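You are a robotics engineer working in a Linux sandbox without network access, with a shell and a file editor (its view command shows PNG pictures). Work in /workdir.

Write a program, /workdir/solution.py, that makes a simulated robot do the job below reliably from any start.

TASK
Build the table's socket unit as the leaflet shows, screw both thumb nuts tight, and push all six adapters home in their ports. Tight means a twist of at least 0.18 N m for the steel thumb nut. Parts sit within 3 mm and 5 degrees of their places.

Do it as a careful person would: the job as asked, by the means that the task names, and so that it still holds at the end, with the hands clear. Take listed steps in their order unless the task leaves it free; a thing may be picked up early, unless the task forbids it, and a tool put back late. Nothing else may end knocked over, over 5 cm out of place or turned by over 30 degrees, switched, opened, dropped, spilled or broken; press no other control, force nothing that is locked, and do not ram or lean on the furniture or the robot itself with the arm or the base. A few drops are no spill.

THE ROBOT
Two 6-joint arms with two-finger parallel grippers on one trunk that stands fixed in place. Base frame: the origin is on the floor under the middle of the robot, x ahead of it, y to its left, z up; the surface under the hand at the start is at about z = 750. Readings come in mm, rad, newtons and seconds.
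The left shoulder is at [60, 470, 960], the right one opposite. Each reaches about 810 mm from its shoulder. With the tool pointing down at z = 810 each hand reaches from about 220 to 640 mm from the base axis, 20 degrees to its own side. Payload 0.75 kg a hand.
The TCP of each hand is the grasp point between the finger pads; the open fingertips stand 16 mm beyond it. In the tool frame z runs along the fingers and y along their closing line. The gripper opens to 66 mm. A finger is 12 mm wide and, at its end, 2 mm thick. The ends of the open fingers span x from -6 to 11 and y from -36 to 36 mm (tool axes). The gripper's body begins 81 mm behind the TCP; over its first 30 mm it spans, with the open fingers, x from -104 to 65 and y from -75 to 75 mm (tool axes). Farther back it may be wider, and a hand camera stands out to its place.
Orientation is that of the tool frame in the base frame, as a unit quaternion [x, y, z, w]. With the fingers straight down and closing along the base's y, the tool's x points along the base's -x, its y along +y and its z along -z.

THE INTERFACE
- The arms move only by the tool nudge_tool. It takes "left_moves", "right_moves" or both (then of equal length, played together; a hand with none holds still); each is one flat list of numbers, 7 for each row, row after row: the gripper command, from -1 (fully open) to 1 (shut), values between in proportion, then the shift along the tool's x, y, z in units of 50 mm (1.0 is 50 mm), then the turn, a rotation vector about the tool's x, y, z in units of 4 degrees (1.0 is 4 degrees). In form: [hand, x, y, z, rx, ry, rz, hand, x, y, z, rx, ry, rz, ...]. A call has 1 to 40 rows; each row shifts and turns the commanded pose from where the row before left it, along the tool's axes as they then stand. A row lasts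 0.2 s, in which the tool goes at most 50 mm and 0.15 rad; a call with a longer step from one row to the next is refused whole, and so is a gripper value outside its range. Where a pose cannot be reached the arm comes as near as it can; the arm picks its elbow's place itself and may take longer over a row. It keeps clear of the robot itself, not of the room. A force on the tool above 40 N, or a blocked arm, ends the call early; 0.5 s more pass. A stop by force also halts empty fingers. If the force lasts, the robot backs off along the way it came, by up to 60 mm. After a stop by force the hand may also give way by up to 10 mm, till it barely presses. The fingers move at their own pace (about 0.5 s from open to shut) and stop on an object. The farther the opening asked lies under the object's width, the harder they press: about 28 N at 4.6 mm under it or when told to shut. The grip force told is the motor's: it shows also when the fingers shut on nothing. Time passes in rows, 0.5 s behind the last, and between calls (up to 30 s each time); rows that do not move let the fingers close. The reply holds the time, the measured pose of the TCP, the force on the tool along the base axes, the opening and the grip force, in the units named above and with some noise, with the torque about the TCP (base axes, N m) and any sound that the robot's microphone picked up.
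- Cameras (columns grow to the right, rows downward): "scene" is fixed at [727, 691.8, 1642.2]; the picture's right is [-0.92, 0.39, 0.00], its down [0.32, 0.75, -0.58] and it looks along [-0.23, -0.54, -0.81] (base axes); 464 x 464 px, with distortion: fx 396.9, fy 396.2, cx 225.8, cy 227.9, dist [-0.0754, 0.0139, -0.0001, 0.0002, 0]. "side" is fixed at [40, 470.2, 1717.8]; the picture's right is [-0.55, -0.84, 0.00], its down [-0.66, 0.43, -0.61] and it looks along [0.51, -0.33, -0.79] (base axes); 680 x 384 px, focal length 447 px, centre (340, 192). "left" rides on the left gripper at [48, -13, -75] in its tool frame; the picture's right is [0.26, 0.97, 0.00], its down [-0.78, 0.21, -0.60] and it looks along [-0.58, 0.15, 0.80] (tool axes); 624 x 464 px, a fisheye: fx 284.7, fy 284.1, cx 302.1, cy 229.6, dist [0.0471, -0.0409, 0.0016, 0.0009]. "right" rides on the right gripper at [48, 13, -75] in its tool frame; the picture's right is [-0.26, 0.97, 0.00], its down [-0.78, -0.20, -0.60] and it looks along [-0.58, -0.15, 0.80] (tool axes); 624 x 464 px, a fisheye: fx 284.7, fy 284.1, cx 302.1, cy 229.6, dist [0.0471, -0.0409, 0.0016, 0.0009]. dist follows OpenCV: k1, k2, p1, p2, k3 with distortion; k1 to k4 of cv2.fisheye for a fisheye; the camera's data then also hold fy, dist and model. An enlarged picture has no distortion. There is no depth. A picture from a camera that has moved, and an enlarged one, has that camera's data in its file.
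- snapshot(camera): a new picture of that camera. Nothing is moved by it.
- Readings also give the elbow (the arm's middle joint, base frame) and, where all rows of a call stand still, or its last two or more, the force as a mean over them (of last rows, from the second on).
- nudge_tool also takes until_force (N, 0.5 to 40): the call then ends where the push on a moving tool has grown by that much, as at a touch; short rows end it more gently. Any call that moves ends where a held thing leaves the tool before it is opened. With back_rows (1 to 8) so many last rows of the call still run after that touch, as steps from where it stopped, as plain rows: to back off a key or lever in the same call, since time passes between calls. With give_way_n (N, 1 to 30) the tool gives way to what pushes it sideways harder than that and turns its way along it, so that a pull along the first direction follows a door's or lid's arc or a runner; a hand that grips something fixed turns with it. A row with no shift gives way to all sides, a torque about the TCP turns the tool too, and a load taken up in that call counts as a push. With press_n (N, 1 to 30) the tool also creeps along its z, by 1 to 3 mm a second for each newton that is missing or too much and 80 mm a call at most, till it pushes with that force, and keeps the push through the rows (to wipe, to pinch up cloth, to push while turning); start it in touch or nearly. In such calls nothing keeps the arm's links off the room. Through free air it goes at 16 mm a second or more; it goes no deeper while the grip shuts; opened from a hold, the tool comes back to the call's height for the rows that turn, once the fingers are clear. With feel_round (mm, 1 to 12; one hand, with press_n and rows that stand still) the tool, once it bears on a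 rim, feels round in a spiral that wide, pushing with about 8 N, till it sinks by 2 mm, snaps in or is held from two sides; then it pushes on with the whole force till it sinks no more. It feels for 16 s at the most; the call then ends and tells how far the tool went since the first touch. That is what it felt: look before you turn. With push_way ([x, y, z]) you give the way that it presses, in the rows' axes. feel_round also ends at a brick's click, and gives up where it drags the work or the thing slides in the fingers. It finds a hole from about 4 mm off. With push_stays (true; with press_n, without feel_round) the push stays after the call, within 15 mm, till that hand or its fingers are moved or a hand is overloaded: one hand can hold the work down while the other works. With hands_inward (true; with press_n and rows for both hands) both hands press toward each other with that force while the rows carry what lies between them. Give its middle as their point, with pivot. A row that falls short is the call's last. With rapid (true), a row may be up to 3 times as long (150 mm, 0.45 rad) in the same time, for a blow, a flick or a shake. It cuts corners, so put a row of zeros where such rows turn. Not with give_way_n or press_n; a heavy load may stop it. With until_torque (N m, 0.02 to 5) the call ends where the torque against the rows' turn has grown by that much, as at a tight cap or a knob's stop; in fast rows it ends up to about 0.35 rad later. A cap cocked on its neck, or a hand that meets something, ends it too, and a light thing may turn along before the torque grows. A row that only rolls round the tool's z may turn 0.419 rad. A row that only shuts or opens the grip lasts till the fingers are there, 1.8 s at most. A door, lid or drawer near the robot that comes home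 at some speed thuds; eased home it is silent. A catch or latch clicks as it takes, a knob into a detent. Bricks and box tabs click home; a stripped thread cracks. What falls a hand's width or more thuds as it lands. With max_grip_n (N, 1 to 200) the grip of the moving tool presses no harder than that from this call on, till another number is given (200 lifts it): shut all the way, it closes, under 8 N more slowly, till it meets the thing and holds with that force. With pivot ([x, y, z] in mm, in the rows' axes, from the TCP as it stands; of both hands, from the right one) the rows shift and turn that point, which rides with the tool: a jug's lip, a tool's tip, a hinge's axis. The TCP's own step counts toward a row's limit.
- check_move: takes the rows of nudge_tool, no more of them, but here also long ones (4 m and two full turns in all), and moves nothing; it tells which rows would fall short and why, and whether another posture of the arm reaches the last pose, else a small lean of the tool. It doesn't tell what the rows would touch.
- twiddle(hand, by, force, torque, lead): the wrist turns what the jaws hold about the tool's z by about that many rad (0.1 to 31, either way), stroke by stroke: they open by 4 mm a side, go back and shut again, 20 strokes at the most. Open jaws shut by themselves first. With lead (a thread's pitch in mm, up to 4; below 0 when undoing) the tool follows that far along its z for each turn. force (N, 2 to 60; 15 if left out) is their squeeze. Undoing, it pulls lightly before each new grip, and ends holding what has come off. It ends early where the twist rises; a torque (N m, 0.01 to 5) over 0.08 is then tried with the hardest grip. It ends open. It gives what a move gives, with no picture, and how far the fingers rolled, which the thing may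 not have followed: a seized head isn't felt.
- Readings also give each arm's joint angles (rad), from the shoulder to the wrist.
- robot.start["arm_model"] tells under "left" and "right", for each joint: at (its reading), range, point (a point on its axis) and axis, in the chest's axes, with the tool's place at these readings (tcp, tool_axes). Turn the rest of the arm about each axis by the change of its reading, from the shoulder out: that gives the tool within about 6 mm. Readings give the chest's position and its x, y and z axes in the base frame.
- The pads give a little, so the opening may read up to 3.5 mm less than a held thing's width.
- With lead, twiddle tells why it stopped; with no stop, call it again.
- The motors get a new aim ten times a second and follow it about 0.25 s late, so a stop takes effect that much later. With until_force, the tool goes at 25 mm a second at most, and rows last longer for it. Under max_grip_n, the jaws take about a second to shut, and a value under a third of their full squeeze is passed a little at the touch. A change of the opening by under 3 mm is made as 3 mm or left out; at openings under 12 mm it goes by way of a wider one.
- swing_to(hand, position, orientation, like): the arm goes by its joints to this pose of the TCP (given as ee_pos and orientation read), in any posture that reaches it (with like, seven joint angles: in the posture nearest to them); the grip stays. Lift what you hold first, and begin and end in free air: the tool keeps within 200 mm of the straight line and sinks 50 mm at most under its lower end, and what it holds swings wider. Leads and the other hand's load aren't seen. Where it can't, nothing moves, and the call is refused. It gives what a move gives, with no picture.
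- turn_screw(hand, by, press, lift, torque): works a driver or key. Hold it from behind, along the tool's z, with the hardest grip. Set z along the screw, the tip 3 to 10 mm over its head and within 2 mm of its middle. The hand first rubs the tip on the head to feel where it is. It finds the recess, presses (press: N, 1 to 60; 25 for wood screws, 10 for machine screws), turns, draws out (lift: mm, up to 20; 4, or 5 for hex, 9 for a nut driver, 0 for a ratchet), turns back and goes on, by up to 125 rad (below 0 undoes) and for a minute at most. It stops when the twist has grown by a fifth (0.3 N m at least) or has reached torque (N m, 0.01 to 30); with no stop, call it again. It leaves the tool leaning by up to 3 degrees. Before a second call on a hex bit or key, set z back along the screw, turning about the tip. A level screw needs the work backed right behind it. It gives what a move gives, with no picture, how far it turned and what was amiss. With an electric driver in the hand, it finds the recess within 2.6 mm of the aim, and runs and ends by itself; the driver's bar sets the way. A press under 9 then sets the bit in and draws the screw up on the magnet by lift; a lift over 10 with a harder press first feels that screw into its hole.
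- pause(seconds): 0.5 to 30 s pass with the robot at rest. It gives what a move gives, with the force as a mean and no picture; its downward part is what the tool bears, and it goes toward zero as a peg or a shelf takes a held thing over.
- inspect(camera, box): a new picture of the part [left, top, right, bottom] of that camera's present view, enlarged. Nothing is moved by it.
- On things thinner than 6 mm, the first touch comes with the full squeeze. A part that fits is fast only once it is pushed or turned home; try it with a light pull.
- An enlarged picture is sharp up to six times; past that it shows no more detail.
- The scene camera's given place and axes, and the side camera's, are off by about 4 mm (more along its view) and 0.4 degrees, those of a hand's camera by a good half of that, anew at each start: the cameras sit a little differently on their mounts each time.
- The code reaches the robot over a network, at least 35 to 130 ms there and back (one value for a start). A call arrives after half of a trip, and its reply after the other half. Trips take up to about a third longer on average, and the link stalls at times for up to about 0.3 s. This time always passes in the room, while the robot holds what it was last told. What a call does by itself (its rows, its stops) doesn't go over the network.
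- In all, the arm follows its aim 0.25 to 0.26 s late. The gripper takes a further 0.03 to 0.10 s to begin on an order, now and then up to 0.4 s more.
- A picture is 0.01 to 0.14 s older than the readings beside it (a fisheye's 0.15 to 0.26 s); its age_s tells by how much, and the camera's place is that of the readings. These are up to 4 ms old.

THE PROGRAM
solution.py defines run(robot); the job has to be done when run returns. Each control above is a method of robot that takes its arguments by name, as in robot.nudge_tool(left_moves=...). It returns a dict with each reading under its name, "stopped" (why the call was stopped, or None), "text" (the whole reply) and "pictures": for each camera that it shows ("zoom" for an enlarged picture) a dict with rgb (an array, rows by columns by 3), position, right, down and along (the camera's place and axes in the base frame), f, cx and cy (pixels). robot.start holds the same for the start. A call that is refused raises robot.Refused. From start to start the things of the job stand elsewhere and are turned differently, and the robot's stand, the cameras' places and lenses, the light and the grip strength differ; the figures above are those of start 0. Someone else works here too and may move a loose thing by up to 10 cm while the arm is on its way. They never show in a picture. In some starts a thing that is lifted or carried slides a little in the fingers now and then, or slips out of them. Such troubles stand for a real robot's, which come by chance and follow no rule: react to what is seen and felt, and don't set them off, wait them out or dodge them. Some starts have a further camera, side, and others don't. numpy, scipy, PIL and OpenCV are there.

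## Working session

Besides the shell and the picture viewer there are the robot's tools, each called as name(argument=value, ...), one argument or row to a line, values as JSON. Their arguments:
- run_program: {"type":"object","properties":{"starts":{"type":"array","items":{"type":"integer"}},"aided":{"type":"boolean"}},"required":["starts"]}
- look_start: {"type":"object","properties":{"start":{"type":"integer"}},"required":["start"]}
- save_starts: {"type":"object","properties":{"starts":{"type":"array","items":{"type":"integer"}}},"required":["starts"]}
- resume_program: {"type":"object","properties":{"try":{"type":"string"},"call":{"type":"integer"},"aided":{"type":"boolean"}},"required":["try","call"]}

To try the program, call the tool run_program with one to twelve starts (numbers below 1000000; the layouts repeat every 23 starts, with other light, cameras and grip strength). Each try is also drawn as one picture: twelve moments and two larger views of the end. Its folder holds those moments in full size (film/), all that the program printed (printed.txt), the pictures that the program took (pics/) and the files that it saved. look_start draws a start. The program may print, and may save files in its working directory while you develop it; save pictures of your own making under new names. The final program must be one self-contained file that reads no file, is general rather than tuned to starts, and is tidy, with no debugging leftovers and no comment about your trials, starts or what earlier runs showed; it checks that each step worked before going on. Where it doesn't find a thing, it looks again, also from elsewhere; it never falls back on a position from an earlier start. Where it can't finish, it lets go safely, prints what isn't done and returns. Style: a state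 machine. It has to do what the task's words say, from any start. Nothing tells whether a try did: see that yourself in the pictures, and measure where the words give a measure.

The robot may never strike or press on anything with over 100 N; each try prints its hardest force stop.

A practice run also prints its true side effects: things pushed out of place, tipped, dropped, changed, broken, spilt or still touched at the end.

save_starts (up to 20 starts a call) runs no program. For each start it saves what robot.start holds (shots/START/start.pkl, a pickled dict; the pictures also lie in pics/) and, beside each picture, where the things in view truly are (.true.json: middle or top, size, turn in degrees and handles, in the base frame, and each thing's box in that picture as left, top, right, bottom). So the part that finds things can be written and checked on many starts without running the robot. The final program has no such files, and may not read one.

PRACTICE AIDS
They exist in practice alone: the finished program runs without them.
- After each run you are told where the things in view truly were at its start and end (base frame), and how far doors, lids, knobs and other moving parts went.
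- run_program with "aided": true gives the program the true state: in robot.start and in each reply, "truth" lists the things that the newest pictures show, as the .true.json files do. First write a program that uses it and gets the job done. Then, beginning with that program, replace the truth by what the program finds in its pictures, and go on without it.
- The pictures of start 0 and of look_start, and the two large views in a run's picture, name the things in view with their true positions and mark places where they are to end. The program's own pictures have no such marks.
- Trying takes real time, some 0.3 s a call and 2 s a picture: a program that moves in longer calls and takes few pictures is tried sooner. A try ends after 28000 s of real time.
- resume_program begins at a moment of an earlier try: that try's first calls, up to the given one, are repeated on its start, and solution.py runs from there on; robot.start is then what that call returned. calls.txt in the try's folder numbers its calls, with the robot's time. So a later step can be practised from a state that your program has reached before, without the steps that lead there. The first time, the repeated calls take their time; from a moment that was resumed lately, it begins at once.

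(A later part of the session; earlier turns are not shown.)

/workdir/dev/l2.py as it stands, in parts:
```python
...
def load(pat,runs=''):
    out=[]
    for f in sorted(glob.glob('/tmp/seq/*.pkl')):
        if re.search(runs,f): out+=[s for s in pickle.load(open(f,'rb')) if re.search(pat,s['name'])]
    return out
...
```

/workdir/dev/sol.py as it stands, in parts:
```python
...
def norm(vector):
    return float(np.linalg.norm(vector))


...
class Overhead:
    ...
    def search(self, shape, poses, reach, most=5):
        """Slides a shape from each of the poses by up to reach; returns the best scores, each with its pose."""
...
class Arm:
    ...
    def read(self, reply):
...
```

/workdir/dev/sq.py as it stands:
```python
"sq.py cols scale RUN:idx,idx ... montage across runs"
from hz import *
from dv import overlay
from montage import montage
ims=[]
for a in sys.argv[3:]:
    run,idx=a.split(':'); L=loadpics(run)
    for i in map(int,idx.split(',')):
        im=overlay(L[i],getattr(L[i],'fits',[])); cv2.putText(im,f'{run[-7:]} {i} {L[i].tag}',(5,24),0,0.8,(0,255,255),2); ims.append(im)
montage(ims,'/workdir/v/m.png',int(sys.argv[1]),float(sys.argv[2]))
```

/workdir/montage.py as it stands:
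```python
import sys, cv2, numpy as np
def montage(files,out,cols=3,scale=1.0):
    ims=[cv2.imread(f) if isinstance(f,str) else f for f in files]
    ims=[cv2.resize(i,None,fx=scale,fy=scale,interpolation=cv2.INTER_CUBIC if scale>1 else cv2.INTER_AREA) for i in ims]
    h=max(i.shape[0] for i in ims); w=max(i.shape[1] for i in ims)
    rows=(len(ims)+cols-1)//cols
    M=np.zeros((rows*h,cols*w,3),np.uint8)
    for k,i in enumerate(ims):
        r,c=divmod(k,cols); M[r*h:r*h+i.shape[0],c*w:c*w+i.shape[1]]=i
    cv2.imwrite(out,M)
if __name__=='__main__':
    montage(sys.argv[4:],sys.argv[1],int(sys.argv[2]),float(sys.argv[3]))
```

```bash
cd /workdir; awk '$1>1080' runs/032_start111/log.txt | grep -v "crept\|stroke \|shut" | cut -c1-175 | head -120
```

```text
R shift [-0.   4.6  0.1] odd:
trays ['[416.  347.3 750. ] r[  0.     0.   -89.55]', '[ 502.9 -250.3  750. ] r[  0.     0.   -89.56]'] housing [514.9   4.8 750. ] r[  0.    -0.01 -89.63]
1103.0       ! nudge_tool stopped in row 3 (left hand): the torque grew by the amount asked; the commanded pose is now the measured one
1111.4   PULL 26 friction 5
1118.5   PULL 32 friction 5
1123.2 [685] CHECK left nut 
1123.2     #165 housing [-0.   0.1  0. ] r[-0.    0.    0.05]
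1123.2     #166 height -0.4 TRUE steel thumb nut [503.0, 140.0, 824.0] y111.0 t3
1123.2 [687] TAKE white plug right w42 25L>25L to [284. -43.]
1127.6       ! nudge_tool stopped in row 3 (left hand): the force on the tool passed its limit at 40 N (the readings are from after the stop); the commanded pose is now the me
1127.6   TROUBLE stopped in row 3 (left hand): the force on the tool passed its limit at 40 N (the readings are from after the stop); the commanded pose is now the measured on
1127.6 [688] RECOVER white plug 
1131.3 [691] TAKE white plug right w42 25L>25L to [284. -43.]
1140.5     #167 white plug sup 0.91 n 217 moved [ 0.24 -0.52  0.14] [ 0.6 -0.6  0.4] TRUE charger [689.0, -288.0, 761.0] y-171.0 t90
1149.2     #168 load sup 0.63 n 172 change [-7.6 -0.4 -2.1] r[-13.86   1.39   1.27] w 44.9 TRUE charger [691.0, -288.0, 798.0] y-166.0 t75
1149.2 [701] PUT_AWAY white plug 
1157.4     #169 load sup 0.95 n 169 change [0.8 0.2 0.1] r[-1.46 -0.51  0.42] w 44.9 TRUE charger [302.0, -23.0, 808.0] y-48.0 t88
1161.1     press 4 at [310.  -9. 766.] F [-7. -7. 15.]
1165.8   TROUBLE the white plug couldn't be fitted as it was held
1165.8 [709] RECOVER white plug 
1165.8 [709] FIND white plug 
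1178.8     #171 white plug sup 0.94 n 148 moved [16.17 -1.44 -1.  ] [ -0.2   0.  -47.3] TRUE charger [302.0, -19.0, 761.0] y-48.0 t90
1178.8   identify white [295.27 -35.63] -> ['white plug']
1178.8   view left [ 292.  174. 1071.] missing []
1187.0   near white plug
1187.0     #172 white plug sup 0.92 n 196 moved [15.46 -4.35 -0.74] [ -0.5   0.1 -47.6] TRUE charger [302.0, -19.0, 761.0] y-48.0 t90
1187.0   identify white [293.88 -18.91] -> ['white plug']
1187.0 [716] TAKE white plug left w36 29H>60L to [510.  77.]
1195.9     #173 white plug sup 0.88 n 205 moved [-0.82 -0.67 -0.72] [-1.  -1.  -0.1] TRUE charger [302.0, -19.0, 761.0] y-48.0 t90
1198.4       ! nudge_tool left hand out of reach, approached as far as the arm can: row 3 (row 3: the arm would meet the robot's body; short by 15.0 mm and 0.017 rad)
1199.9       ! nudge_tool left hand out of reach, approached as far as the arm can: row 1 (row 1: the arm would meet the robot's body; short by 9.0 mm and 0.017 rad)
1201.5       ! nudge_tool left hand out of reach, approached as far as the arm can: row 1 (row 1: the arm would meet the robot's body; short by 11.0 mm and 0.017 rad)
1203.3       ! nudge_tool left hand out of reach, approached as far as the arm can: row 2 (row 2: the arm would meet the robot's body; short by 14.0 mm and 0.017 rad)
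1203.3   TROUBLE the fingers didn't get round the white plug
1203.3 [727] RECOVER white plug 
1207.0 [730] TAKE white plug right w42 2H>0H to [284. -43.]
1226.4     #174 white plug sup 0.89 n 216 moved [ 0.23 -0.3  -0.05] [0.6 1.6 0.2] TRUE charger [302.0, -19.0, 761.0] y-48.0 t90
1234.5     #175 load sup 0.90 n 182 change [ 0.1  0.7 -0.1] r[-0.45 -1.46  0.55] w 41.0 TRUE charger [304.0, -20.0, 800.0] y-48.0 t88
1234.5 [740] LAY_DOWN white plug right w42 89L>2H to [284. -43.]
1242.1     #176 load sup 0.87 n 181 change [-0.6  0.  -0.2] r[ 0.23  2.7  -0.28] w 41.0 TRUE charger [290.0, -38.0, 801.0] y149.0 t91
1245.8     press 4 at [286. -44. 760.] F [-3. -5. 10.]
1250.5 [748] TAKE white plug left w36 55L~7>35H to [510.  77.]
1261.7     #177 white plug sup 0.94 n 141 moved [ 0.78  1.49 -0.51] [-0.1 -0.2  0.4] TRUE charger [291.0, -37.0, 761.0] y149.0 t90
1269.8     #178 load sup 0.97 n 53 change [-1.4 -0.3  1. ] r[ 5.81 -0.73  3.76] w 36.7 TRUE charger [284.0, -32.0, 800.0] y149.0 t90
1269.8 [758] LAY_DOWN white plug left w36 36H>54L to [277.  90.]
1274.6     #179 load sup 0.96 n 53 change [ 0.2 -0.1 -0.2] r[-0.26  0.3  -0.11] w 36.3 TRUE charger [287.0, 97.0, 804.0] y119.0 t89
1278.3     press 4 at [277.  89. 761.] F [-9. 10. 17.]
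1283.3 [766] TAKE white plug left w36 55L>35H to [510.  77.]
1285.8     #180 white plug sup 0.97 n 138 moved [ 1.62  0.11 -0.69] [-0.1  0.2  7. ] TRUE charger [288.0, 94.0, 761.0] y126.0 t90
1295.1     #181 load sup 0.97 n 84 change [-0.9 -0.  -0.7] r[ 0.07 -0.56 -0.26] w 35.1 TRUE charger [287.0, 93.0, 805.0] y126.0 t90
1295.1 [776] INSERT white plug left w36 36H>36H to [510.  77.]
1300.8     #182 load sup 0.94 n 74 change [-0.   0.1  0.1] r[-0.29 -0.01 -0.11] w 35.1 TRUE charger [513.0, 72.0, 862.0] y93.0 t1
1303.5     #183 load sup 0.95 n 92 change [-0.4  0.2  0.7] r[ 0.45 -0.37  0.36] w 35.1 TRUE charger [512.0, 72.0, 844.0] y92.0 t1
1303.5     #184 housing None
1303.5     seat rel [ 0.3  0.8 31.2] r[ 0.69 -0.36 -0.32]
1310.2     press 3 rel [-0.3 -1.1 17.5] r[-0.59  0.19 -0.27] F [ 4. -6.  9.]
1312.0     press 6 rel [-0.2 -1.  17.5] r[-0.44  0.25 -0.06] F [-1.  1. 11.]
1314.0     press 9 rel [-0.2 -1.2 17.4] r[-0.56  0.33  0.16] F [ 4. -5. 14.]
1318.0       ! nudge_tool the left tool went since the first touch: [4.2, 4.0, -6.7] | stopped in row 2 (left hand): it sank and bears again, or is held from two sides; the co
1318.0     feel rel [ 4.4 -4.8 11.1] r[-0.24 -1.02 -0.24] F [ 0.  0. 11.]
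1322.9     #185 load sup 0.96 n 71 change [ 0.5 -0.5 -1. ] r[-0.01  0.43 -0.22] w 35.1 TRUE charger [511.0, 73.0, 844.0] y92.0 t1
1322.9     #186 housing None
1322.9     seat rel [ 1.2  0.4 33.1] r[-0.49 -0.16 -0.05]
1330.0     press 3 rel [-0.4 -1.  18.6] r[-0.5   0.13  0.08] F [ 1. -2.  9.]
1331.7     press 6 rel [-0.5 -1.  18.7] r[-0.5   0.09 -0.03] F [-1.  2. 11.]
1333.5     press 9 rel [-0.6 -0.8 18.4] r[-0.62  0.06 -0.14] F [ 3. -4. 15.]
1340.0       ! nudge_tool the left tool went since the first touch: [6.5, 2.4, -6.6] | stopped in row 2 (left hand): it sank and bears again, or is held from two sides; the co
1340.0     feel rel [ 2.1 -7.  12. ] r[ 0.14 -0.76 -0.73] F [ 1. -0. 11.]
1344.7     #187 load sup 0.95 n 68 change [ 0.2 -0.2 -0.2] r[0.29 0.09 0.15] w 35.1 TRUE charger [512.0, 73.0, 842.0] y92.0 t0
1344.7     #188 housing None
1344.7     seat rel [ 1.8 -0.1 31. ] r[-0.21 -0.46  0.11]
1351.4     press 3 rel [-1.   0.3 18.9] r[-0.21 -0.03 -0.42] F [ 1. -2.  8.]
1353.2     press 6 rel [-1.2  0.4 18.7] r[-0.21 -0.17 -0.86] F [-4.  5.  9.]
1355.0     press 9 rel [-1.3  0.4 18.5] r[-0.22 -0.31 -0.93] F [-4.  6. 13.]
1361.8       ! nudge_tool the left tool went since the first touch: [8.5, 2.7, -6.7] | stopped in row 2 (left hand): it sank and bears again, or is held from two sides; the co
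1361.8     feel rel [ 1.6 -7.8 12. ] r[ 0.91 -0.76  0.05] F [-1.  2. 11.]
1366.5     #189 load sup 0.93 n 77 change [0.  0.1 0. ] r[-0.09 -0.13 -0.03] w 35.1 TRUE charger [511.0, 72.0, 843.0] y92.0 t1
1366.5     #190 housing None
1366.5     seat rel [ 0.3  0.3 31.8] r[0.16 0.09 0.05]
1373.2     press 3 rel [-0.3 -1.4 18.8] r[-0.57  0.07 -0.08] F [-4.  7.  7.]
1375.0     press 6 rel [-0.6 -1.5 18.3] r[-0.57  0.07 -0.08] F [ 1. -1. 10.]
1376.8     press 9 rel [-0.7 -1.7 18.2] r[-0.56  0.15 -0.22] F [-0.  1. 12.]
1381.0       ! nudge_tool the left tool went since the first touch: [4.2, 3.2, -6.4] | stopped in row 2 (left hand): it sank and bears again, or is held from two sides; the co
1381.0     feel rel [ 2.9 -5.8 12.2] r[ 0.01 -0.53  0.71] F [ 1.  0. 10.]
1381.0   TROUBLE the white plug doesn't go in
1381.0 [832] RECOVER white plug 
1383.5     #191 load sup 0.95 n 92 change [0.  0.1 0. ] r[-0.38 -0.02 -0.13] w 35.1 TRUE charger [517.0, 74.0, 850.0] y92.0 t0
1383.5 [835] INSERT white plug left w36 36H>36H to [510.  77.]
1385.0     #192 load sup 0.96 n 80 change [-0.5  0.4  0.9] r[ 0.44 -0.51  0.25] w 35.1 TRUE charger [512.0, 71.0, 860.0] y92.0 t1
1387.7     #193 load sup 0.96 n 76 change [ 0.5 -0.5 -1.1] r[-0.08  0.64 -0.11] w 35.1 TRUE charger [511.0, 73.0, 845.0] y92.0 t1
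1387.7     #194 housing None
1387.7     seat rel [ 1.3  0.1 33.3] r[-0.7   0.19  0.25]
1394.9     press 3 rel [ 0.7 -1.2 18.5] r[-0.2  -0.12  0.08] F [-3.  4.  8.]
1396.6     press 6 rel [ 0.6 -1.9 18.8] r[-0.34 -0.07 -0.17] F [-1. -1. 12.]
1398.4     press 9 rel [ 0.6 -1.9 18.7] r[-0.3  -0.08 -0.17] F [-5.  6. 13.]
1402.9       ! nudge_tool the left tool went since the first touch: [3.8, 4.2, -6.6] | stopped in row 2 (left hand): it sank and bears again, or is held from two sides; the co
1402.9     feel rel [ 5.1 -5.4 12.3] r[ 0.38 -0.94  0.58] F [-2.  3. 10.]
1407.6     #195 load sup 0.95 n 92 change [-0.1  0.   0. ] r[-0.01 -0.09  0.06] w 34.7 TRUE charger [513.0, 74.0, 844.0] y92.0 t1
1407.6     #196 housing [0.2 0.  0.1] r[0.01 0.01 0.01]
1407.6     seat rel [ 8.4 -0.1 32.7] r[ 0.41 -0.12 -0.39]
1414.8     press 3 rel [ 0.2 -1.8 17.3] r[-0.24  0.2  -0.25] F [0. 1. 6.]
1416.6     press 6 rel [ 0.3 -2.3 16.9] r[-0.24  0.41  0.04] F [-1.  2.  8.]
1418.4     press 9 rel [ 0.6 -2.5 16.6] r[-0.35  0.45  0.15] F [ 2. -0. 11.]
1435.1       ! nudge_tool the left tool went since the first touch: [3.2, 4.4, -4.9]
1435.1     feel rel [ 5.2 -5.6 11.6] r[ 0.39 -0.34  0.03] F [ 2. -2. 11.]
1439.8     #197 load sup 0.92 n 63 change [-0.2  0.1 -0.3] r[-0.41  0.47 -0.13] w 35.1 TRUE charger [513.0, 65.0, 845.0] y92.0 t3
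1439.8     #198 housing None
1439.8     seat rel [-1.6  0.5 33.4] r[-0.69  0.82 -0.05]
1447.0     press 3 rel [ 5.  -2.3 11.9] r[ 0.25 -0.42  0.31] F [-2.  3.  3.]
1448.7     press 6 rel [ 5.  -2.3 11.7] r[ 0.14 -0.42  0.31] F [0. 1. 6.]
1450.5     press 9 rel [ 5.  -2.3 11.6] r[ 0.14 -0.38  0.42] F [ 2. -1. 10.]
1454.4     #199 load sup 0.96 n 91 change [-0.6  0.5  0.9] r[-0.17 -0.92  0.34] w 34.7 TRUE charger [513.0, 66.0, 844.0] y92.0 t2
1454.4     #200 housing None
1454.4     seat rel [-0.5  1.2 31.4] r[ 1.22 -0.18 -0.61]
1461.1     press 3 rel [ 3.3 -1.5 11.2] r[ 0.16 -0.34  0.26] F [-3.  4.  3.]
1462.8     press 10 rel [ 1.9 -3.3 10.6] r[-0.43 -0.35 -0.21] F [-3.  2. 18.]
1464.6     press 15 rel [ 1.9 -3.5 10.5] r[-0.58 -0.31 -0.1 ] F [-0. -1. 23.]
1466.4     press 20 rel [ 1.6 -4.  10. ] r[-0.69 -0.05 -0.06] F [ 2. -3. 27.]
1468.2     press 25 rel [ 1.5 -4.3  9.8] r[-0.68  0.05 -0.1 ] F [ 0. -1. 31.]
1469.9     press 30 rel [ 1.7 -4.3  9.4] r[-0.69 -0.02  0.04] F [ 3. -4. 34.]
```

```bash
cd /workdir; grep -n "TAKE left nut" runs/032_start111/log.txt; awk '/TAKE left nut/{f=1} f&&/TAKE white plug/{exit} f' runs/032_start111/log.txt | cut -c1-175 | awk 'NR<45 || /PULL|!/ || NR>95' | head -90; grep -n "^68[0-9]" runs/032_start111/calls.txt | cut -c1-150
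```

```text
477: 955.1 [590] TAKE left nut right w26 30H>30H to [320. 100.]
487: 998.3 [610] TAKE left nut left w26 0L>0L to [515. 148.]
 955.1 [590] TAKE left nut right w26 30H>30H to [320. 100.]
 968.1     #152 left nut sup 0.95 n 87 moved [ 0.9  -0.78 -0.82] [ 0.3  0.1 11.2] TRUE steel thumb nut [700.0, -405.0, 758.0] y155.0 t0
 972.3     crept [ 0.   1.1 -1.4] [-0.1  0.2  0.2] 
 973.2     shut 25.0 25.0
 976.0     #153 load sup 0.86 n 79 change [-0.1  0.8 -0.9] r[ 0.02 -0.6   0.11] w 25.0 TRUE steel thumb nut [697.0, -404.0, 795.0] y155.0 t1
 976.0 [600] LAY_DOWN left nut right w26 31H>31H to [320. 100.]
 990.3     #154 load sup 0.77 n 79 change [-0.  -0.   0.2] r[ 0.07  0.54 -0.07] w 25.0 TRUE steel thumb nut [319.0, 98.0, 803.0] y145.0 t1
 994.0     press 4 at [321.  98. 748.] F [-3. -8.  8.]
 996.8       ! nudge_tool right hand out of reach, approached as far as the arm can: row 1 (row 1: the arm would meet the robot's body; short by 9.0 mm and 0.017 rad)
 998.3       ! nudge_tool right hand out of reach, approached as far as the arm can: row 1 (row 1: the arm would meet the robot's body; short by 10.0 mm and 0.0 rad)
 998.3 [610] TAKE left nut left w26 0L>0L to [515. 148.]
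1011.8     #155 left nut sup 0.88 n 95 moved [ 7.19 -4.18 -0.34] [-0.2  0.4 10.4] TRUE steel thumb nut [329.0, 91.0, 758.0] y124.0 t0
1015.9     crept [ 1.7 -0.5  1.5] [0.  0.  0.4] 
1017.3     shut 25.0 24.2
1020.1     #156 load sup 0.70 n 98 change [ 1.3 -0.  -0.7] r[ 0.2  -0.21  0.22] w 25.0 TRUE steel thumb nut [329.0, 89.0, 800.0] y123.0 t0
1020.1 [621] INSERT left nut left w26 0H>0H to [515. 148.]
1023.6     #157 load sup 0.93 n 98 change [-0.3  0.   0.5] r[ 0.23 -0.35 -0.  ] w 25.0 TRUE steel thumb nut [518.0, 144.0, 850.0] y-157.0 t0
1026.5     crept [ 0.6  0.7 -0. ] [-0.1 -0.1  0.1] at [516. 148. 823.]
1026.5     #158 load sup 0.93 n 97 change [-0.4  0.1  0.5] r[-0.23 -1.28 -0.1 ] w 25.0 TRUE steel thumb nut [517.0, 143.0, 831.0] y-157.0 t0
1026.5     #159 housing [ 0.3 -0.4 -0. ] r[-0.05 -0.03 -0.05]
1026.5     seat rel [ 1.7 -1.4 29.6] r[ 0.13 -1.2   0.15]
1027.9     crept [-1.4 -0.4 -5.1] [0.1 0.4 0.1] rel [-0.4  1.5 21. ] r[ 0.39 -0.13  0.09]
1028.8     crept [-1.4  0.4 -3.2] [ 0.3  0.4 -0.1] rel [ 0.5  1.5 19.9] r[ 0.39 -0.29 -0.07]
1029.6     crept [-1.4  0.5 -0.1] [ 0.3  0.4 -0.1] rel [ 0.6  1.5 20. ] r[ 0.39 -0.29 -0.07]
1031.0     crept [-0.3 -0.3  0.5] [ 0.  -0.2  0. ] rel [-0.3  0.2 16.6] r[-0.18 -0.05  0.  ]
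1032.8     press 3 rel [ 1.1  1.1 11.2] r[-0.01 -0.04 -0.01] F [-12.   8.   1.]
1034.5     press 4 rel [0.7 0.5 5.8] r[-0.09 -0.12 -0.02] F [ 6. -4.  8.]
1036.3     press 4 rel [0.7 0.2 5.6] r[-0.25 -0.12 -0.02] F [ 5. -4. 14.]
1036.3     #160 load sup 0.92 n 97 change [ 0.4 -0.  -0.4] r[-0.31 -0.24 -0.28] w 24.6 TRUE steel thumb nut [515.0, 142.0, 807.0] y-158.0 t0
1036.3     #161 housing None
1036.3     seat rel [0.1 0.4 5.9] r[ 0.11 -0.33  0.2 ]
1041.3 [640] CHECK left nut 
1041.3     #162 housing [ 0.2 -0.1  0.2] r[-0.02 -0.03 -0.01]
1041.3     #163 height 4.8 TRUE steel thumb nut [515.0, 142.0, 807.0] y-158.0 t0
1041.3 [642] TIGHTEN left nut 
1041.3   strokes left 13 tilt 0 z 813.5
1046.8     #164 housing [-0.1 -0.2  0.3] r[-0.02 -0.03 -0.01]
1051.8     shut 24.6 25.0
1055.0     stroke 12 err [ 0.2  0.5 -3.2] lag 0.0 tw 1 w 24.2 F [-2.  2.  4.] 
1061.5     shut 24.6 25.2
1064.7     stroke 12 err [-1.3 -1.4  0.4] lag 0.2 tw 8 w 24.6 F [-7.  6.  9.] 
1071.0     shut 24.6 24.4
1074.2     stroke 12 err [-0.6 -0.3 -1. ] lag 0.2 tw 3 w 24.2 F [-9.  7.  7.] 
1080.8     shut 24.2 25.2
1103.0       ! nudge_tool stopped in row 3 (left hand): the torque grew by the amount asked; the commanded pose is now the measured one
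1111.4   PULL 26 friction 5
1118.5   PULL 32 friction 5
680:680 1117.4 s nudge_tool
681:681 1118.5 s nudge_tool
682:682 1119.3 s swing_to
683:683 1120.3 s nudge_tool
684:684 1121.7 s nudge_tool
685:685 1123.2 s nudge_tool
686:686 1123.3 s inspect
687:687 1123.5 s inspect
688:688 1127.6 s nudge_tool
689:689 1128.4 s swing_to
```

```bash
cd /workdir/dev; python3 sq.py 3 0.5 032_start111:163,164,165,166,184 032_start105:159
```

```text
(no output)
```

View /workdir/v/m.png

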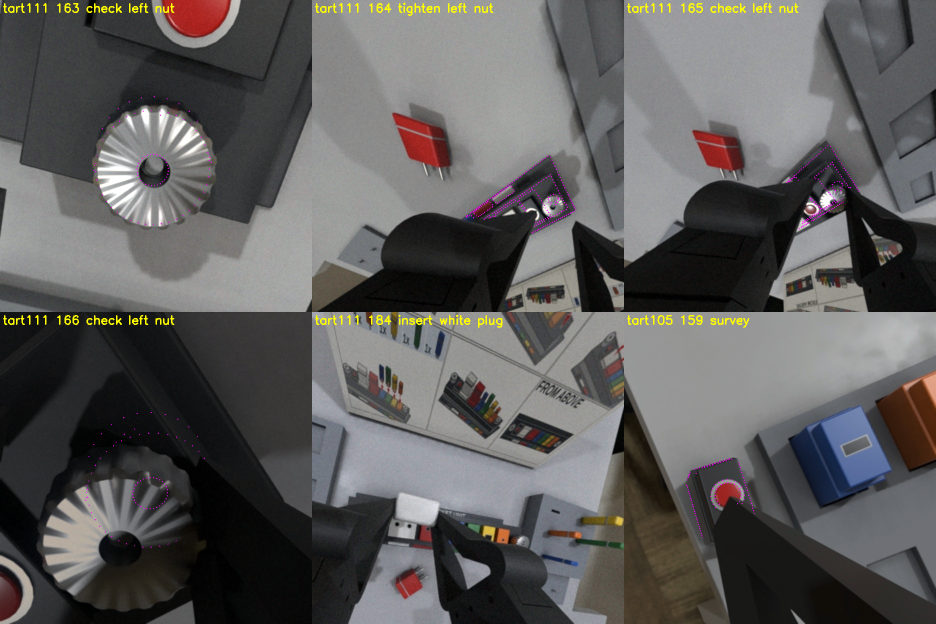

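```bash
cd /workdir; awk '$1>1046 && $1<1124' runs/032_start111/log.txt | cut -c1-150 | grep -v "^R\|^tray"; python3 - <<'EOF'
import pickle,numpy as np
L=pickle.load(open('/workdir/runs/032_start111/log.pkl','rb'))
print(type(L),len(L)); print(L[660].keys() if hasattr(L[660],'keys') else [type(x) for x in L[660]])
EOF
sed -n '/class Spy/,/^def /p' dev/*.py | head -40
```

```text
1046.8     #164 housing [-0.1 -0.2  0.3] r[-0.02 -0.03 -0.01]
1051.8     shut 24.6 25.0
1055.0     stroke 12 err [ 0.2  0.5 -3.2] lag 0.0 tw 1 w 24.2 F [-2.  2.  4.] 
1061.5     shut 24.6 25.2
1064.7     stroke 12 err [-1.3 -1.4  0.4] lag 0.2 tw 8 w 24.6 F [-7.  6.  9.] 
1071.0     shut 24.6 24.4
1074.2     stroke 12 err [-0.6 -0.3 -1. ] lag 0.2 tw 3 w 24.2 F [-9.  7.  7.] 
1080.8     shut 24.2 25.2
1084.0     stroke 12 err [-0.4 -0.  -2.3] lag -0.2 tw 8 w 24.2 F [-8.  6.  4.] 
1090.5     shut 24.2 24.8
1095.3     stroke 12 err [-0.1 -0.4  0.1] lag -0.2 tw -2 w 24.2 F [ 1. -0. 10.] 
1102.0     shut 23.0 24.8
1103.0       ! nudge_tool stopped in row 3 (left hand): the torque grew by the amount asked; the commanded pose is now the measured one
1103.0     stroke 12 err [-1.7  1.6 -5.5] lag 85.3 tw -26 w 23.0 F [ 1. -0.  0.] 
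1107.9     shut 23.4 25.3
1109.1     stroke 1 err [-2.8  1.5 -5.6] lag 1.3 tw 24 w 23.4 F [ 5. -5.  8.] 
1110.3     stroke 1 err [-2.9  1.7 -5.6] lag 1.7 tw 27 w 23.4 F [-16.   9.   3.] 
1111.4     stroke 1 err [-2.7  1.6 -5.6] lag 1.9 tw 36 w 23.4 F [ 3. -4.  7.] 
1111.4   PULL 26 friction 5
1116.1     shut 23.8 24.8
1117.4     stroke 1 err [-2.2  0.9 -5.7] lag 1.7 tw 29 w 23.8 F [-1. -2.  5.] 
1118.5     stroke 1 err [-2.3  0.9 -5.7] lag 2.0 tw 45 w 23.4 F [-12.   6.   3.] 
1118.5   PULL 32 friction 5
1123.2 [685] CHECK left nut 
1123.2     #165 housing [-0.   0.1  0. ] r[-0.    0.    0.05]
1123.2     #166 height -0.4 TRUE steel thumb nut [503.0, 140.0, 824.0] y111.0 t3
1123.2 [687] TAKE white plug right w42 25L>25L to [284. -43.]
<class 'list'> 1158
[<class 'int'>, <class 'str'>, <class 'dict'>, <class 'dict'>]
class Spy:
    def __init__(s,robot,n=0):
        s._r=robot; s.start=robot.start; s.Refused=robot.Refused; s.n=n; s.log=[]; s.truth={}; s.last=robot.start; s._note(robot.start)
    def _note(s,r):
        t=r.get('truth')
        if t:
            s.raw=t
            th=t['things'] if isinstance(t,dict) and 'things' in t else t
            if isinstance(th,dict): th=[x for v in th.values() for x in (v['things'] if isinstance(v,dict) else v)]
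            s.things=th
    def __getattr__(s,name):
        if name.startswith('_') or name in('raw','things'): raise AttributeError(name)
        def f(**kw):
            s.n+=1; r=getattr(s._r,name)(**kw); s.last=r; s._note(r)
            s.log.append((s.n,name,kw,{k:v for k,v in r.items() if k!='pictures'})); return r
        return f
    def __getstate__(s): return {'n':s.n}
    def __setstate__(s,d): s.__dict__.update(d)
def checkpoint(spy,obj,tag=''):
```

```bash
cd /workdir/dev; cat > nz.py <<'EOF'
"tool height at each nut grip, against the median"
import pickle,numpy as np,re,glob,sys
for d in sorted(glob.glob(f'/workdir/runs/{sys.argv[1]}*')):
    T=open(d+'/log.txt').read(); L=pickle.load(open(d+'/log.pkl','rb'))
    marks=[(int(m.group(1)),m.group(2),m.end()) for m in re.finditer(r'\[(\d+)\] ([A-Za-z_]+)',T)]
    for (a,s,p),(b,_,q) in zip(marks,marks[1:]):
        if s!='TIGHTEN': continue
        m=re.search(r'strokes (\w+) (\d+) tilt (\d+)',T[p:q])
        if not m: continue
        h=m.group(1); Z=[];W=[]
        for n,name,kw,r in L:
            if a<n<=b and name=='nudge_tool' and len(kw.get(h+'_moves',[]))==7 and kw[h+'_moves'][0]==1: Z.append(r[h+'_ee_pos']); W.append(r[h+'_width'])
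        Z=np.array(Z); D=Z-np.median(Z,0)
        E=np.array([[float(x) for x in e.split()] for e in re.findall(r'stroke \d\d? err \[([^\]]*)\]',T[p:q])])
        print(d[-3:],h[0],'n',len(Z),'x',m.group(2),'t',m.group(3),'dz',np.percentile(D[:,2],[0,10,90,100]).round(1),'xy max %.1f'%np.linalg.norm(D[:,:2],axis=1).max(),'w min',min(W),'| stroke z',np.percentile(E[:,2],[0,50,100]).round(1),'last',E[-1])
EOF
python3 nz.py 032; python3 nz.py 030
```

```text
104 r n 39 x 9 t 15 dz [-4.7 -2.8  2.3  3. ] xy max 2.4 w min 23.9 | stroke z [-6.1 -1.2  2.5] last [-2.  -1.7 -4.3]
104 l n 27 x 13 t 0 dz [-2.4 -1.3  1.3  2.8] xy max 2.3 w min 24.2 | stroke z [-2.7 -0.2  2.6] last [0.6 0.1 1. ]
106 r n 54 x 7 t 30 dz [-3.5 -2.1  2.   3.4] xy max 2.5 w min 24.2 | stroke z [-4.4 -3.4  2.9] last [-1.2 -1.  -4.2]
106 l n 27 x 13 t 0 dz [-3.5 -2.5  2.1  3.4] xy max 3.3 w min 23.4 | stroke z [-5.3 -1.8  2.1] last [-0.5  2.  -3.3]
107 r n 27 x 13 t 0 dz [-1.9 -1.2  1.4  3.3] xy max 3.0 w min 24.0 | stroke z [-1.5  0.5  3.5] last [0.6 0.  2.5]
107 l n 29 x 13 t 0 dz [-5.  -2.8  2.2  4.5] xy max 3.1 w min 23.0 | stroke z [-5.4 -2.4  3.5] last [-1.5  1.1 -2.7]
108 r n 27 x 13 t 0 dz [-2.6 -1.5  2.5  3.1] xy max 2.8 w min 24.3 | stroke z [-3.9 -1.4  2.3] last [ 1.2 -0.3 -2.1]
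108 l n 27 x 13 t 0 dz [-2.9 -2.2  1.6  2.4] xy max 1.7 w min 23.9 | stroke z [-4.3 -2.   2. ] last [ 0.1  0.9 -4.3]
109 r n 27 x 13 t 0 dz [-4.2 -2.1  1.   1.7] xy max 1.5 w min 23.1 | stroke z [-4.5 -0.7  1.6] last [-0.1 -0.1 -0.7]
109 l n 27 x 13 t 0 dz [-3.6 -2.5  1.7  4.3] xy max 2.0 w min 24.1 | stroke z [-3.3  0.7  3.9] last [-0.  -0.3  2.9]
110 r n 27 x 13 t 0 dz [-1.9 -1.3  1.4  2.3] xy max 2.1 w min 24.1 | stroke z [-3.3 -0.8  1.3] last [-1.5 -1.6 -2. ]
110 l n 27 x 13 t 0 dz [-2.2 -1.4  2.2  3.1] xy max 2.1 w min 24.1 | stroke z [-2.7 -0.3  2.6] last [ 1.2 -0.5  1.8]
111 r n 27 x 13 t 0 dz [-3.2 -2.3  1.5  2.2] xy max 3.0 w min 24.2 | stroke z [-5.3 -1.3  1.2] last [ 0.4 -1.5 -3.6]
111 l n 8 x 13 t 0 dz [-3.1 -3.1  3.3  3.7] xy max 2.7 w min 23.0 | stroke z [-5.7 -5.5  0.4] last [-2.3  0.9 -5.7]
112 r n 27 x 13 t 0 dz [-2.  -1.1  1.5  2.3] xy max 2.8 w min 24.1 | stroke z [-2.1 -0.4  1.9] last [-2.7  0.4 -2.1]
112 l n 27 x 13 t 5 dz [-3.3 -1.1  1.5  3. ] xy max 1.9 w min 24.1 | stroke z [-4.5 -1.   1.9] last [-1.6  0.3 -0.9]
113 r n 27 x 13 t 0 dz [-2.4 -2.   2.1  2.9] xy max 2.6 w min 24.1 | stroke z [-4.1 -1.4  1.5] last [ 0.4 -0.7 -1.6]
113 l n 29 x 13 t 0 dz [-5.  -2.7  1.6  2.7] xy max 3.8 w min 23.0 | stroke z [-4.9 -1.2  2.2] last [-0.2  0.6 -2. ]
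114 r n 27 x 13 t 0 dz [-3.5 -0.9  1.1  1.6] xy max 2.5 w min 23.0 | stroke z [-4.5 -1.4  0.3] last [-1.2 -1.3 -1.4]
114 l n 27 x 13 t 0 dz [-2.1 -2.   1.2  2.7] xy max 1.6 w min 24.2 | stroke z [-2.8 -1.   1.5] last [-0.3  3.7 -2.1]
122 r n 27 x 13 t 0 dz [-2.6 -1.9  2.3  2.9] xy max 3.4 w min 24.1 | stroke z [-3.5 -2.   2.5] last [ 0.4  0.8 -3.5]
122 l n 27 x 13 t 0 dz [-4.3 -2.8  1.7  2.9] xy max 3.3 w min 24.1 | stroke z [-4.8 -1.   2. ] last [ 0.2 -0.3 -0.9]
100 r n 27 x 13 t 0 dz [-4.3 -1.4  1.9  2. ] xy max 2.0 w min 24.1 | stroke z [-4.8 -0.6  1.5] last [-0.9 -1.2 -1.8]
100 l n 27 x 13 t 0 dz [-3.8 -2.2  1.5  2.6] xy max 3.5 w min 24.1 | stroke z [-4.4 -1.   2.1] last [ 0.   0.1 -2.5]
101 r n 27 x 13 t 0 dz [-1.6 -1.3  1.3  1.9] xy max 2.1 w min 24.3 | stroke z [-2.4 -0.9  1.3] last [-0.4  1.5 -2.4]
101 l n 38 x 9 t 15 dz [-2.5 -1.5  2.3  3.2] xy max 3.4 w min 24.1 | stroke z [-3.2 -0.4  2.2] last [-1.2  0.5 -0.4]
102 r n 27 x 13 t 0 dz [-3.4 -1.6  1.6  2.2] xy max 1.8 w min 24.1 | stroke z [-4.5 -1.4  1.1] last [-0.5 -0.1 -2.4]
102 l n 29 x 13 t 0 dz [-3.9 -1.4  2.4  2.9] xy max 3.1 w min 24.1 | stroke z [-5.1 -1.7  1.7] last [-1.  -0.3 -0.9]
103 r n 27 x 13 t 0 dz [-3.2 -1.9  1.4  1.8] xy max 1.1 w min 24.0 | stroke z [-3.4 -0.3  1.4] last [0.  0.1 0.8]
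103 l n 27 x 13 t 0 dz [-3.3 -1.8  2.   3.3] xy max 2.6 w min 24.3 | stroke z [-3.4  0.   2.7] last [0.4 0.1 0.8]
t93 r n 27 x 13 t 0 dz [-1.9 -1.2  1.7  2. ] xy max 3.3 w min 24.1 | stroke z [-2.   0.5  1.9] last [ 1.2 -2.1  1.2]
t93 l n 39 x 9 t 15 dz [-3.4 -2.4  2.3  4.8] xy max 3.3 w min 24.1 | stroke z [-3.4 -0.2  3.1] last [-0.3  0.6 -0.6]
t94 r n 32 x 11 t 15 dz [-2.1 -1.5  2.7  4.2] xy max 2.7 w min 24.2 | stroke z [-4.1 -1.6  2.4] last [ 0.7  2.5 -1.2]
t94 l n 27 x 13 t 0 dz [-1.3 -0.7  1.2  1.9] xy max 1.2 w min 24.2 | stroke z [-1.5 -0.2  1.7] last [-0.6  0.4  0.4]
t95 r n 27 x 13 t 0 dz [-2.  -0.8  2.   2.9] xy max 1.7 w min 24.6 | stroke z [-4.3 -1.4  1.9] last [ 0.6 -0.5 -4.2]
t95 l n 27 x 13 t 0 dz [-2.3 -2.   1.1  1.5] xy max 2.9 w min 24.2 | stroke z [-3.2 -1.   0.7] last [ 0.2 -0.5 -1.3]
t96 r n 27 x 13 t 0 dz [-1.4 -1.1  1.3  2.9] xy max 2.1 w min 24.2 | stroke z [-2.5 -1.3  1.3] last [-1.   1.2 -2.5]
t96 l n 51 x 7 t 25 dz [-3.5 -1.7  2.1  3.1] xy max 2.0 w min 24.2 | stroke z [-4.2 -1.1  2.2] last [ 1.2 -0.  -1.5]
t97 r n 27 x 13 t 0 dz [-2.9 -1.   1.3  2.7] xy max 1.3 w min 24.1 | stroke z [-3.1 -0.8  2.4] last [-0.6  1.2 -2.6]
t97 l n 27 x 13 t 0 dz [-4.6 -2.   2.5  2.9] xy max 2.7 w min 24.1 | stroke z [-4.2 -0.6  3.1] last [ 0.6 -0.6 -1.5]
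t98 r n 27 x 13 t 0 dz [-1.9 -1.4  1.1  1.7] xy max 2.1 w min 24.1 | stroke z [-2.2 -0.7  1.2] last [-1.6 -1.4 -1.8]
t98 l n 27 x 13 t 0 dz [-2.2 -1.5  1.6  2. ] xy max 2.4 w min 24.1 | stroke z [-2.9 -0.2  1.1] last [ 0.1 -0.1  0.6]
t99 r n 29 x 13 t 0 dz [-3.2 -2.   1.2  1.3] xy max 1.4 w min 24.2 | stroke z [-4.7 -1.6  1.3] last [-0.2 -0.7 -1.7]
```

```bash
cd /workdir; awk '$1>690 && $1<1340' runs/032_start106/log.txt | grep -v "crept\|shut\|^R\|^tray\|housing\|identify\|view" | cut -c1-150 | sed 's/nudge_tool the \(left\|right\) tool went since the first touch//; s/TRUE audio module/T/' | head -130
```

```text
 697.1     #152 orange module sup 0.85 n 126 moved [-2.17 -1.57  0.46] [0.3 0.4 0.8] T [649.0, 405.0, 776.0] y-90.0 t0
 705.6     #153 load sup 0.92 n 108 change [-0.1 -0.3  0.7] r[0.16 0.25 0.33] w 26.0 T [648.0, 405.0, 819.0] y-90.0 t0
 705.6 [437] LAY_DOWN orange module left w27 15L>15L to [320.   2.]
 711.5     #154 load sup 0.93 n 107 change [-0.  0. -0.] r[-0.1 -0.  -0. ] w 26.0 T [301.0, 0.0, 813.0] y-150.0 t0
 715.4     press 4 at [322.   1. 752.] F [-2.  4. 17.]
 720.4 [445] TAKE orange module right w23 40H>40H to [581.  -8.]
 727.7     #155 orange module sup 0.93 n 142 moved [3.3  0.87 0.62] [-0.4 -0.3 -0.1] T [309.0, 1.0, 771.0] y-150.0 t0
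 735.8     #156 load sup 0.84 n 98 change [-0.1  0.8  1. ] r[ 1.13  0.06 -0.09] w 21.8 T [310.0, 2.0, 813.0] y-149.0 t1
 735.8 [455] LAY_DOWN orange module right w23 40H>40H to [320. -98.]
 739.2     #157 load sup 0.85 n 98 change [-0.  -0.   0.1] r[-0.07 -0.09 -0.04] w 21.8 T [302.0, -98.0, 814.0] y-149.0 t0
 743.1     press 4 at [320. -98. 750.] F [-3. -4. 15.]
 748.1 [463] TAKE orange module right w23 40H>40H to [581.  -8.]
 749.8     #158 orange module sup 0.96 n 87 moved [ 1.06 -1.91  0.96] [-0.7  0.2  0.1] T [306.0, -101.0, 771.0] y-150.0 t0
 757.9     #159 load sup 0.88 n 71 change [0.5 0.7 1. ] r[ 0.78  0.06 -1.49] w 22.1 T [307.0, -99.0, 815.0] y-148.0 t0
 757.9 [472] INSERT orange module right w23 40H>40H to [581.  -8.]
 768.9     #160 load sup 0.86 n 81 change [-0.   0.  -0.1] r[ 0.18 -0.08  0.23] w 22.1 T [565.0, -9.0, 830.0] y91.0 t1
 771.9     #161 load sup 0.84 n 82 change [-0.1 -0.   0.1] r[-0.03 -0.01 -0.02] w 22.1 T [568.0, -11.0, 810.0] y90.0 t0
 771.9     seat rel [ 0.1  0.1 31.4] r[ 0.03  0.35 -0.16]
 780.1     press 3 rel [-1.4 -0.1 17.9] r[0.21 0.23 0.08] F [-11. -14.   6.]
 785.7       ! : [-4.1, 0.4, -7.1] | stopped in row 2 (right hand): it sank and bears again, or is
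 785.7     feel rel [-1.4 -4.5 10.2] r[ 0.62 -0.24  0.48] F [-3. -3. 10.]
 791.1     #163 load sup 0.86 n 88 change [-0.5  0.2 -0.7] r[-1.22 13.95  0.17] w 22.1 T [569.0, -11.0, 811.0] y89.0 t13
 791.1     seat rel [ 0.1  6.  33.1] r[13.91 -0.98 -1.18]
 791.1   TROUBLE the orange module has shifted in the fingers
 791.1 [491] RECOVER orange module 
 793.6     #165 load sup 0.84 n 84 change [ 0.1  0.  -0. ] r[-0.11  0.01 -0.21] w 22.1 T [565.0, -13.0, 838.0] y89.0 t12
 793.6 [493] LAY_DOWN orange module right w23 26H>26H to [320. -98.]
 804.8     #166 load sup 0.88 n 87 change [-0.2 -0.2  0.1] r[-0.04 -0.08  0.44] w 22.1 T [303.0, -103.0, 817.0] y-151.0 t1
 808.9     press 4 at [323. -97. 751.] F [-4. -5. 11.]
 813.9 [502] TAKE orange module right w23 40H>40H to [582.  -8.]
 816.1     #167 orange module sup 0.97 n 118 moved [1.2  0.34 1.  ] [-0.4 -0.2  0.3] T [308.0, -98.0, 771.0] y-150.0 t0
 824.4     #168 load sup 0.87 n 101 change [0.5 0.9 1. ] r[-1.12 -0.25  2.51] w 22.1 T [308.0, -97.0, 814.0] y-152.0 t1
 824.4 [511] INSERT orange module right w23 40H>40H to [582.  -8.]
 835.5     #169 load sup 0.83 n 102 change [0.2 0.1 1. ] r[ 1.12  1.08 -1.51] w 21.8 T [572.0, -8.0, 830.0] y92.0 t1
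 838.8     #170 load sup 0.83 n 104 change [-0.  0.  0.] r[-0.05 -0.05 -0.09] w 21.8 T [570.0, -8.0, 813.0] y90.0 t1
 838.8     seat rel [-2.7  1.9 35.1] r[0.54 0.83 0.24]
 846.4     press 3 rel [ 0.8 -0.2 17.5] r[ 0.16 -0.12 -0.31] F [-5. -6.  8.]
 851.6       ! : [-3.4, 1.4, -8.1] | stopped in row 2 (right hand): it sank and bears again, or is
 851.6     feel rel [-1.  -4.1  8.3] r[ 0.21 -0.57  0.18] F [-6. -5. 10.]
 854.3     press 4 rel [-1.  -3.8  8. ] r[-0.03 -0.56  0.2 ] F [-14. -16.  11.]
 857.5       ! : [-3.3, 0.0, -7.1] | stopped in row 2 (right hand): it sank and bears again, or is
 857.5     feel rel [-0.7 -8.   0.1] r[-0.77 -0.77  0.07] F [-12. -13.  11.]
 860.3     press 4 rel [-1.3 -7.2 -0.9] r[-0.52 -0.89  0.06] F [-20. -22.  13.]
 860.3     #172 load sup 0.58 n 62 change [ 3.  -1.7 -1.4] r[-0.11 -0.31 -0.22] w 22.1 T [567.0, -9.0, 788.0] y90.0 t31
 860.3     #173 load sup 0.87 n 65 change [-3.7  1.6  2. ] r[-0.82 32.9  -0.35] w 22.1 T [567.0, -9.0, 788.0] y90.0 t32
 860.3     seat rel [-1.  10.9 12.1] r[32.06 -1.74  0.51]
 860.3   TROUBLE the orange module doesn't go all the way in
 860.3 [532] RECOVER orange module 
 864.5     #175 load sup 0.85 n 69 change [ 0.1  0.1 -0.4] r[-0.05  0.87 -0.16] w 22.1 T [565.0, -9.0, 845.0] y89.0 t32
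 864.5 [534] LAY_DOWN orange module right w23 6H>6H to [320. -98.]
 873.8     #176 load sup 0.87 n 69 change [-0.1 -0.1  0.1] r[-0.12  0.02  0.19] w 22.1 T [306.0, -100.0, 812.0] y-150.0 t0
 877.7     press 4 at [320. -98. 751.] F [-0. -1. 17.]
 882.7 [542] TAKE orange module right w23 40H>40H to [581.  -8.]
 885.6     #177 orange module sup 0.97 n 117 moved [ 0.49 -0.38  0.63] [-0.5 -0.1 -0.1] T [305.0, -100.0, 771.0] y-150.0 t0
 893.7     #178 load sup 0.83 n 101 change [0.3 0.8 1. ] r[ 1.07  0.03 -1.4 ] w 22.1 T [307.0, -99.0, 814.0] y-148.0 t0
 893.7 [551] LAY_DOWN orange module right w23 40H>40H to [320. -98.]
 895.7     #179 load sup 0.87 n 98 change [-0. -0.  0.] r[-0.03 -0.01  0.01] w 22.1 T [307.0, -98.0, 815.0] y-149.0 t1
 899.6     press 4 at [319. -99. 750.] F [-7. -7. 16.]
 904.7 [559] TAKE orange module right w23 40H>40H to [581.  -8.]
 906.2     #180 orange module sup 0.97 n 117 moved [1.35 0.15 0.98] [-0.4 -0.3 -0.4] T [304.0, -101.0, 771.0] y-150.0 t0
 914.4     #181 load sup 0.84 n 99 change [-0.2  0.8  1.2] r[0.81 0.07 0.18] w 21.8 T [307.0, -99.0, 818.0] y-150.0 t0
 914.4 [568] INSERT orange module right w23 40H>40H to [581.  -8.]
 925.4     #182 load sup 0.82 n 98 change [ 0.   0.1 -0.4] r[0.25 0.13 0.11] w 21.8 T [567.0, -8.0, 832.0] y91.0 t1
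 928.5     #183 load sup 0.84 n 110 change [-0.  -0.1  0.1] r[-0.15 -0.04  0.05] w 21.8 T [568.0, -11.0, 815.0] y90.0 t0
 928.5     seat rel [-0.  -0.8 36.5] r[ 0.12  0.08 -0.33]
 928.5   TROUBLE the orange module has shifted in the fingers
 928.5 [575] RECOVER orange module 
 930.7     #185 load sup 0.82 n 111 change [ 0.   0.1 -0.1] r[0.12 0.04 0.01] w 21.8 T [565.0, -12.0, 835.0] y90.0 t0
 930.7 [577] LAY_DOWN orange module right w23 40H>40H to [320. -98.]
 942.5     #186 load sup 0.86 n 99 change [-0.2 -0.1  0.4] r[-0.32 -0.21 -0.12] w 21.8 T [304.0, -102.0, 813.0] y-150.0 t0
 946.4     press 4 at [322. -97. 750.] F [-4. -5. 13.]
 951.4 [586] TAKE orange module right w23 40H>40H to [582.  -8.]
 953.0     #187 orange module sup 0.97 n 86 moved [1.33 0.1  1.07] [-0.6  0.1  0.2] T [308.0, -99.0, 771.0] y-150.0 t0
 961.1     #188 load sup 0.87 n 71 change [0.2 0.8 1.2] r[ 0.17  0.1  -0.13] w 21.8 T [308.0, -97.0, 815.0] y-149.0 t0
 961.1 [595] INSERT orange module right w23 40H>40H to [582.  -8.]
 972.2     #189 load sup 0.84 n 83 change [-0.   0.1 -0.2] r[ 0.21 -0.04  0.03] w 21.8 T [569.0, -10.0, 830.0] y90.0 t1
 975.3     #190 load sup 0.82 n 83 change [-0.1 -0.1  0.1] r[-0.09 -0.02  0.08] w 21.8 T [568.0, -12.0, 806.0] y90.0 t1
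 975.3     seat rel [ 1.4 -0.8 27.1] r[-0.31 -0.32 -0.11]
 982.5     press 3 rel [-0.3 -1.4 16.3] r[ 0.22 -0.08 -0.26] F [-6. -8.  7.]
 986.9       ! : [-1.9, 0.7, -5.3] | stopped in row 2 (right hand): it sank and bears again, or is
 986.9     feel rel [-0.8 -3.2 10.5] r[ 0.44 -0.61  0.1 ] F [-8. -8. 10.]
 989.6     press 4 rel [-0.7 -2.9 10.6] r[ 0.35 -0.61  0.12] F [-13. -15.  12.]
 994.6       ! : [-5.0, -0.1, -8.6] | stopped in row 2 (right hand): it sank and bears again, or i
 994.6     feel rel [-0.7 -8.3  1.5] r[-0.06 -0.87  0.4 ] F [-6. -4. 11.]
 997.4     press 4 rel [-1.  -6.9  1.6] r[ 0.05 -0.91  0.19] F [-16. -17.  13.]
 997.4     #192 load sup 0.81 n 76 change [-1.4  0.  -1.3] r[-0.51 27.69 -0.22] w 22.1 T [568.0, -9.0, 789.0] y90.0 t28
 997.4     seat rel [-0.9  9.2 11.9] r[27.75 -1.33  0.31]
 997.4   TROUBLE the orange module doesn't go all the way in
 997.4 [615] RECOVER orange module 
1000.9     #194 load sup 0.82 n 64 change [-0.1 -0.  -0. ] r[-0.14  1.82 -0.22] w 22.1 T [565.0, -9.0, 843.0] y90.0 t29
1000.9 [617] LAY_DOWN orange module right w23 11H>11H to [320. -98.]
1010.3     #195 load sup 0.86 n 64 change [-0.1 -0.   0.1] r[ 0.03 -0.25  0.07] w 22.1 T [305.0, -100.0, 816.0] y-150.0 t1
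1014.4     press 4 at [321. -98. 750.] F [-3. -6. 18.]
1019.5 [625] TAKE orange module right w23 40H>40H to [582.  -8.]
1022.1     #196 orange module sup 0.96 n 86 moved [0.28 0.06 1.18] [-0.7  0.4 -0.2] T [306.0, -99.0, 771.0] y-150.0 t0
1030.4     #197 load sup 0.89 n 69 change [-0.3  0.8  1.4] r[-0.16  0.03 -0.41] w 21.8 T [307.0, -99.0, 813.0] y-149.0 t1
1030.4 [634] INSERT orange module right w23 40H>40H to [582.  -8.]
1041.4     #198 load sup 0.84 n 84 change [-0.4  0.1  0.9] r[ 0.5  -3.85  0.77] w 21.8 T [566.0, -10.0, 829.0] y90.0 t4
1044.5     #199 load sup 0.82 n 84 change [-0.  -0.   0.1] r[ 0.   -0.06  0.06] w 21.8 T [569.0, -10.0, 812.0] y90.0 t0
1044.5     seat rel [-0.5  1.  33.3] r[ 0.16  0.65 -0.15]
1051.8     press 3 rel [-1.9  1.  18.1] r[ 0.6   0.54 -0.04] F [4. 7. 8.]
1056.5       ! : [-5.6, -1.2, -10.0] | stopped in row 2 (right hand): it sank and bears again, or 
1056.5     feel rel [-0.9 -3.7  8.1] r[ 1.69 -0.14  0.41] F [-3. -2. 10.]
1059.3     press 4 rel [-1.3 -3.3  8.1] r[ 0.21 -0.76  0.41] F [-20. -21.  16.]
1062.0       ! : [-4.8, -0.5, -9.2] | stopped in row 2 (right hand): it sank and bears again, or i
1062.0     feel rel [-1.  -8.8 -1.7] r[-0.12 -0.49  0.14] F [-6. -2. 11.]
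1064.5       ! nudge_tool stopped in row 6 (right hand): the force on the tool passed its limit at 40 N (the readings are from after the stop); the co
1064.5     press 4 rel [-0.8 -8.2 -1.3] r[-0.36 -1.12 -0.03] F [-26. -26.  15.]
1064.5     #201 load sup 0.82 n 75 change [-1.5  0.  -1.2] r[-0.54 31.6  -0.68] w 22.1 T [567.0, -9.0, 787.0] y90.0 t31
1064.5     seat rel [-0.4  9.2 10.8] r[31.22 -1.99  0.5 ]
1064.5   TROUBLE the orange module doesn't go all the way in
1064.5 [654] RECOVER orange module 
1069.1     #203 load sup 0.83 n 64 change [0.  0.  0.1] r[-0.24  0.35 -0.16] w 22.1 T [564.0, -11.0, 838.0] y90.0 t30
1069.1 [657] LAY_DOWN orange module right w23 12H>12H to [320. -98.]
1079.8     #204 load sup 0.84 n 76 change [-0.2 -0.2  0.2] r[ 0.16 -0.13  0.44] w 22.1 T [303.0, -101.0, 812.0] y-151.0 t1
1083.7     press 4 at [320. -99. 751.] F [-3. -5. 18.]
1088.7 [666] TAKE orange module right w23 40H>40H to [581.  -8.]
1091.3     #205 orange module sup 0.96 n 87 moved [0.5  0.36 0.93] [-0.7  0.3 -0.3] T [306.0, -101.0, 771.0] y-150.0 t0
1100.1     #206 load sup 0.87 n 69 change [-0.3  0.8  1. ] r[-0.54 -0.09 -0.08] w 21.8 T [304.0, -103.0, 812.0] y-150.0 t1
1100.1 [675] INSERT orange module right w23 40H>40H to [581.  -8.]
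1111.1     #207 load sup 0.85 n 83 change [-0.2  0.1  0.2] r[ 0.56 -1.85  0.39] w 21.8 T [567.0, -11.0, 828.0] y91.0 t2
1114.2     #208 load sup 0.84 n 83 change [-0. -0.  0.] r[-0.09 -0.02  0.01] w 21.8 T [568.0, -10.0, 810.0] y90.0 t0
1114.2     seat rel [-0.3 -0.1 31.2] r[ 0.19  0.17 -0.01]
1122.1     press 3 rel [-0.4  0.8 17.6] r[0.56 0.   0.31] F [-0.  1.  8.]
1129.5       ! : [-3.1, 0.3, -7.7] | stopped in row 2 (right hand): it sank and bears again, or is
1129.5     feel rel [-0.8 -2.8  9.6] r[0.37 0.18 0.36] F [-6. -5. 11.]
1132.2     press 4 rel [-1.3 -1.9  9.6] r[ 0.28 -0.33  0.5 ] F [-17. -19.  13.]
1139.2       ! : [-5.4, -0.2, -10.6] | stopped in row 2 (right hand): it sank and bears again, or 
1139.2     feel rel [-0.9 -9.  -1.6] r[-1.45 -0.26  0.33] F [-4. -1. 11.]
1141.9     press 4 rel [-1.  -6.5 -1. ] r[-0.48 -0.73  0.2 ] F [-11.  -9.  12.]
```

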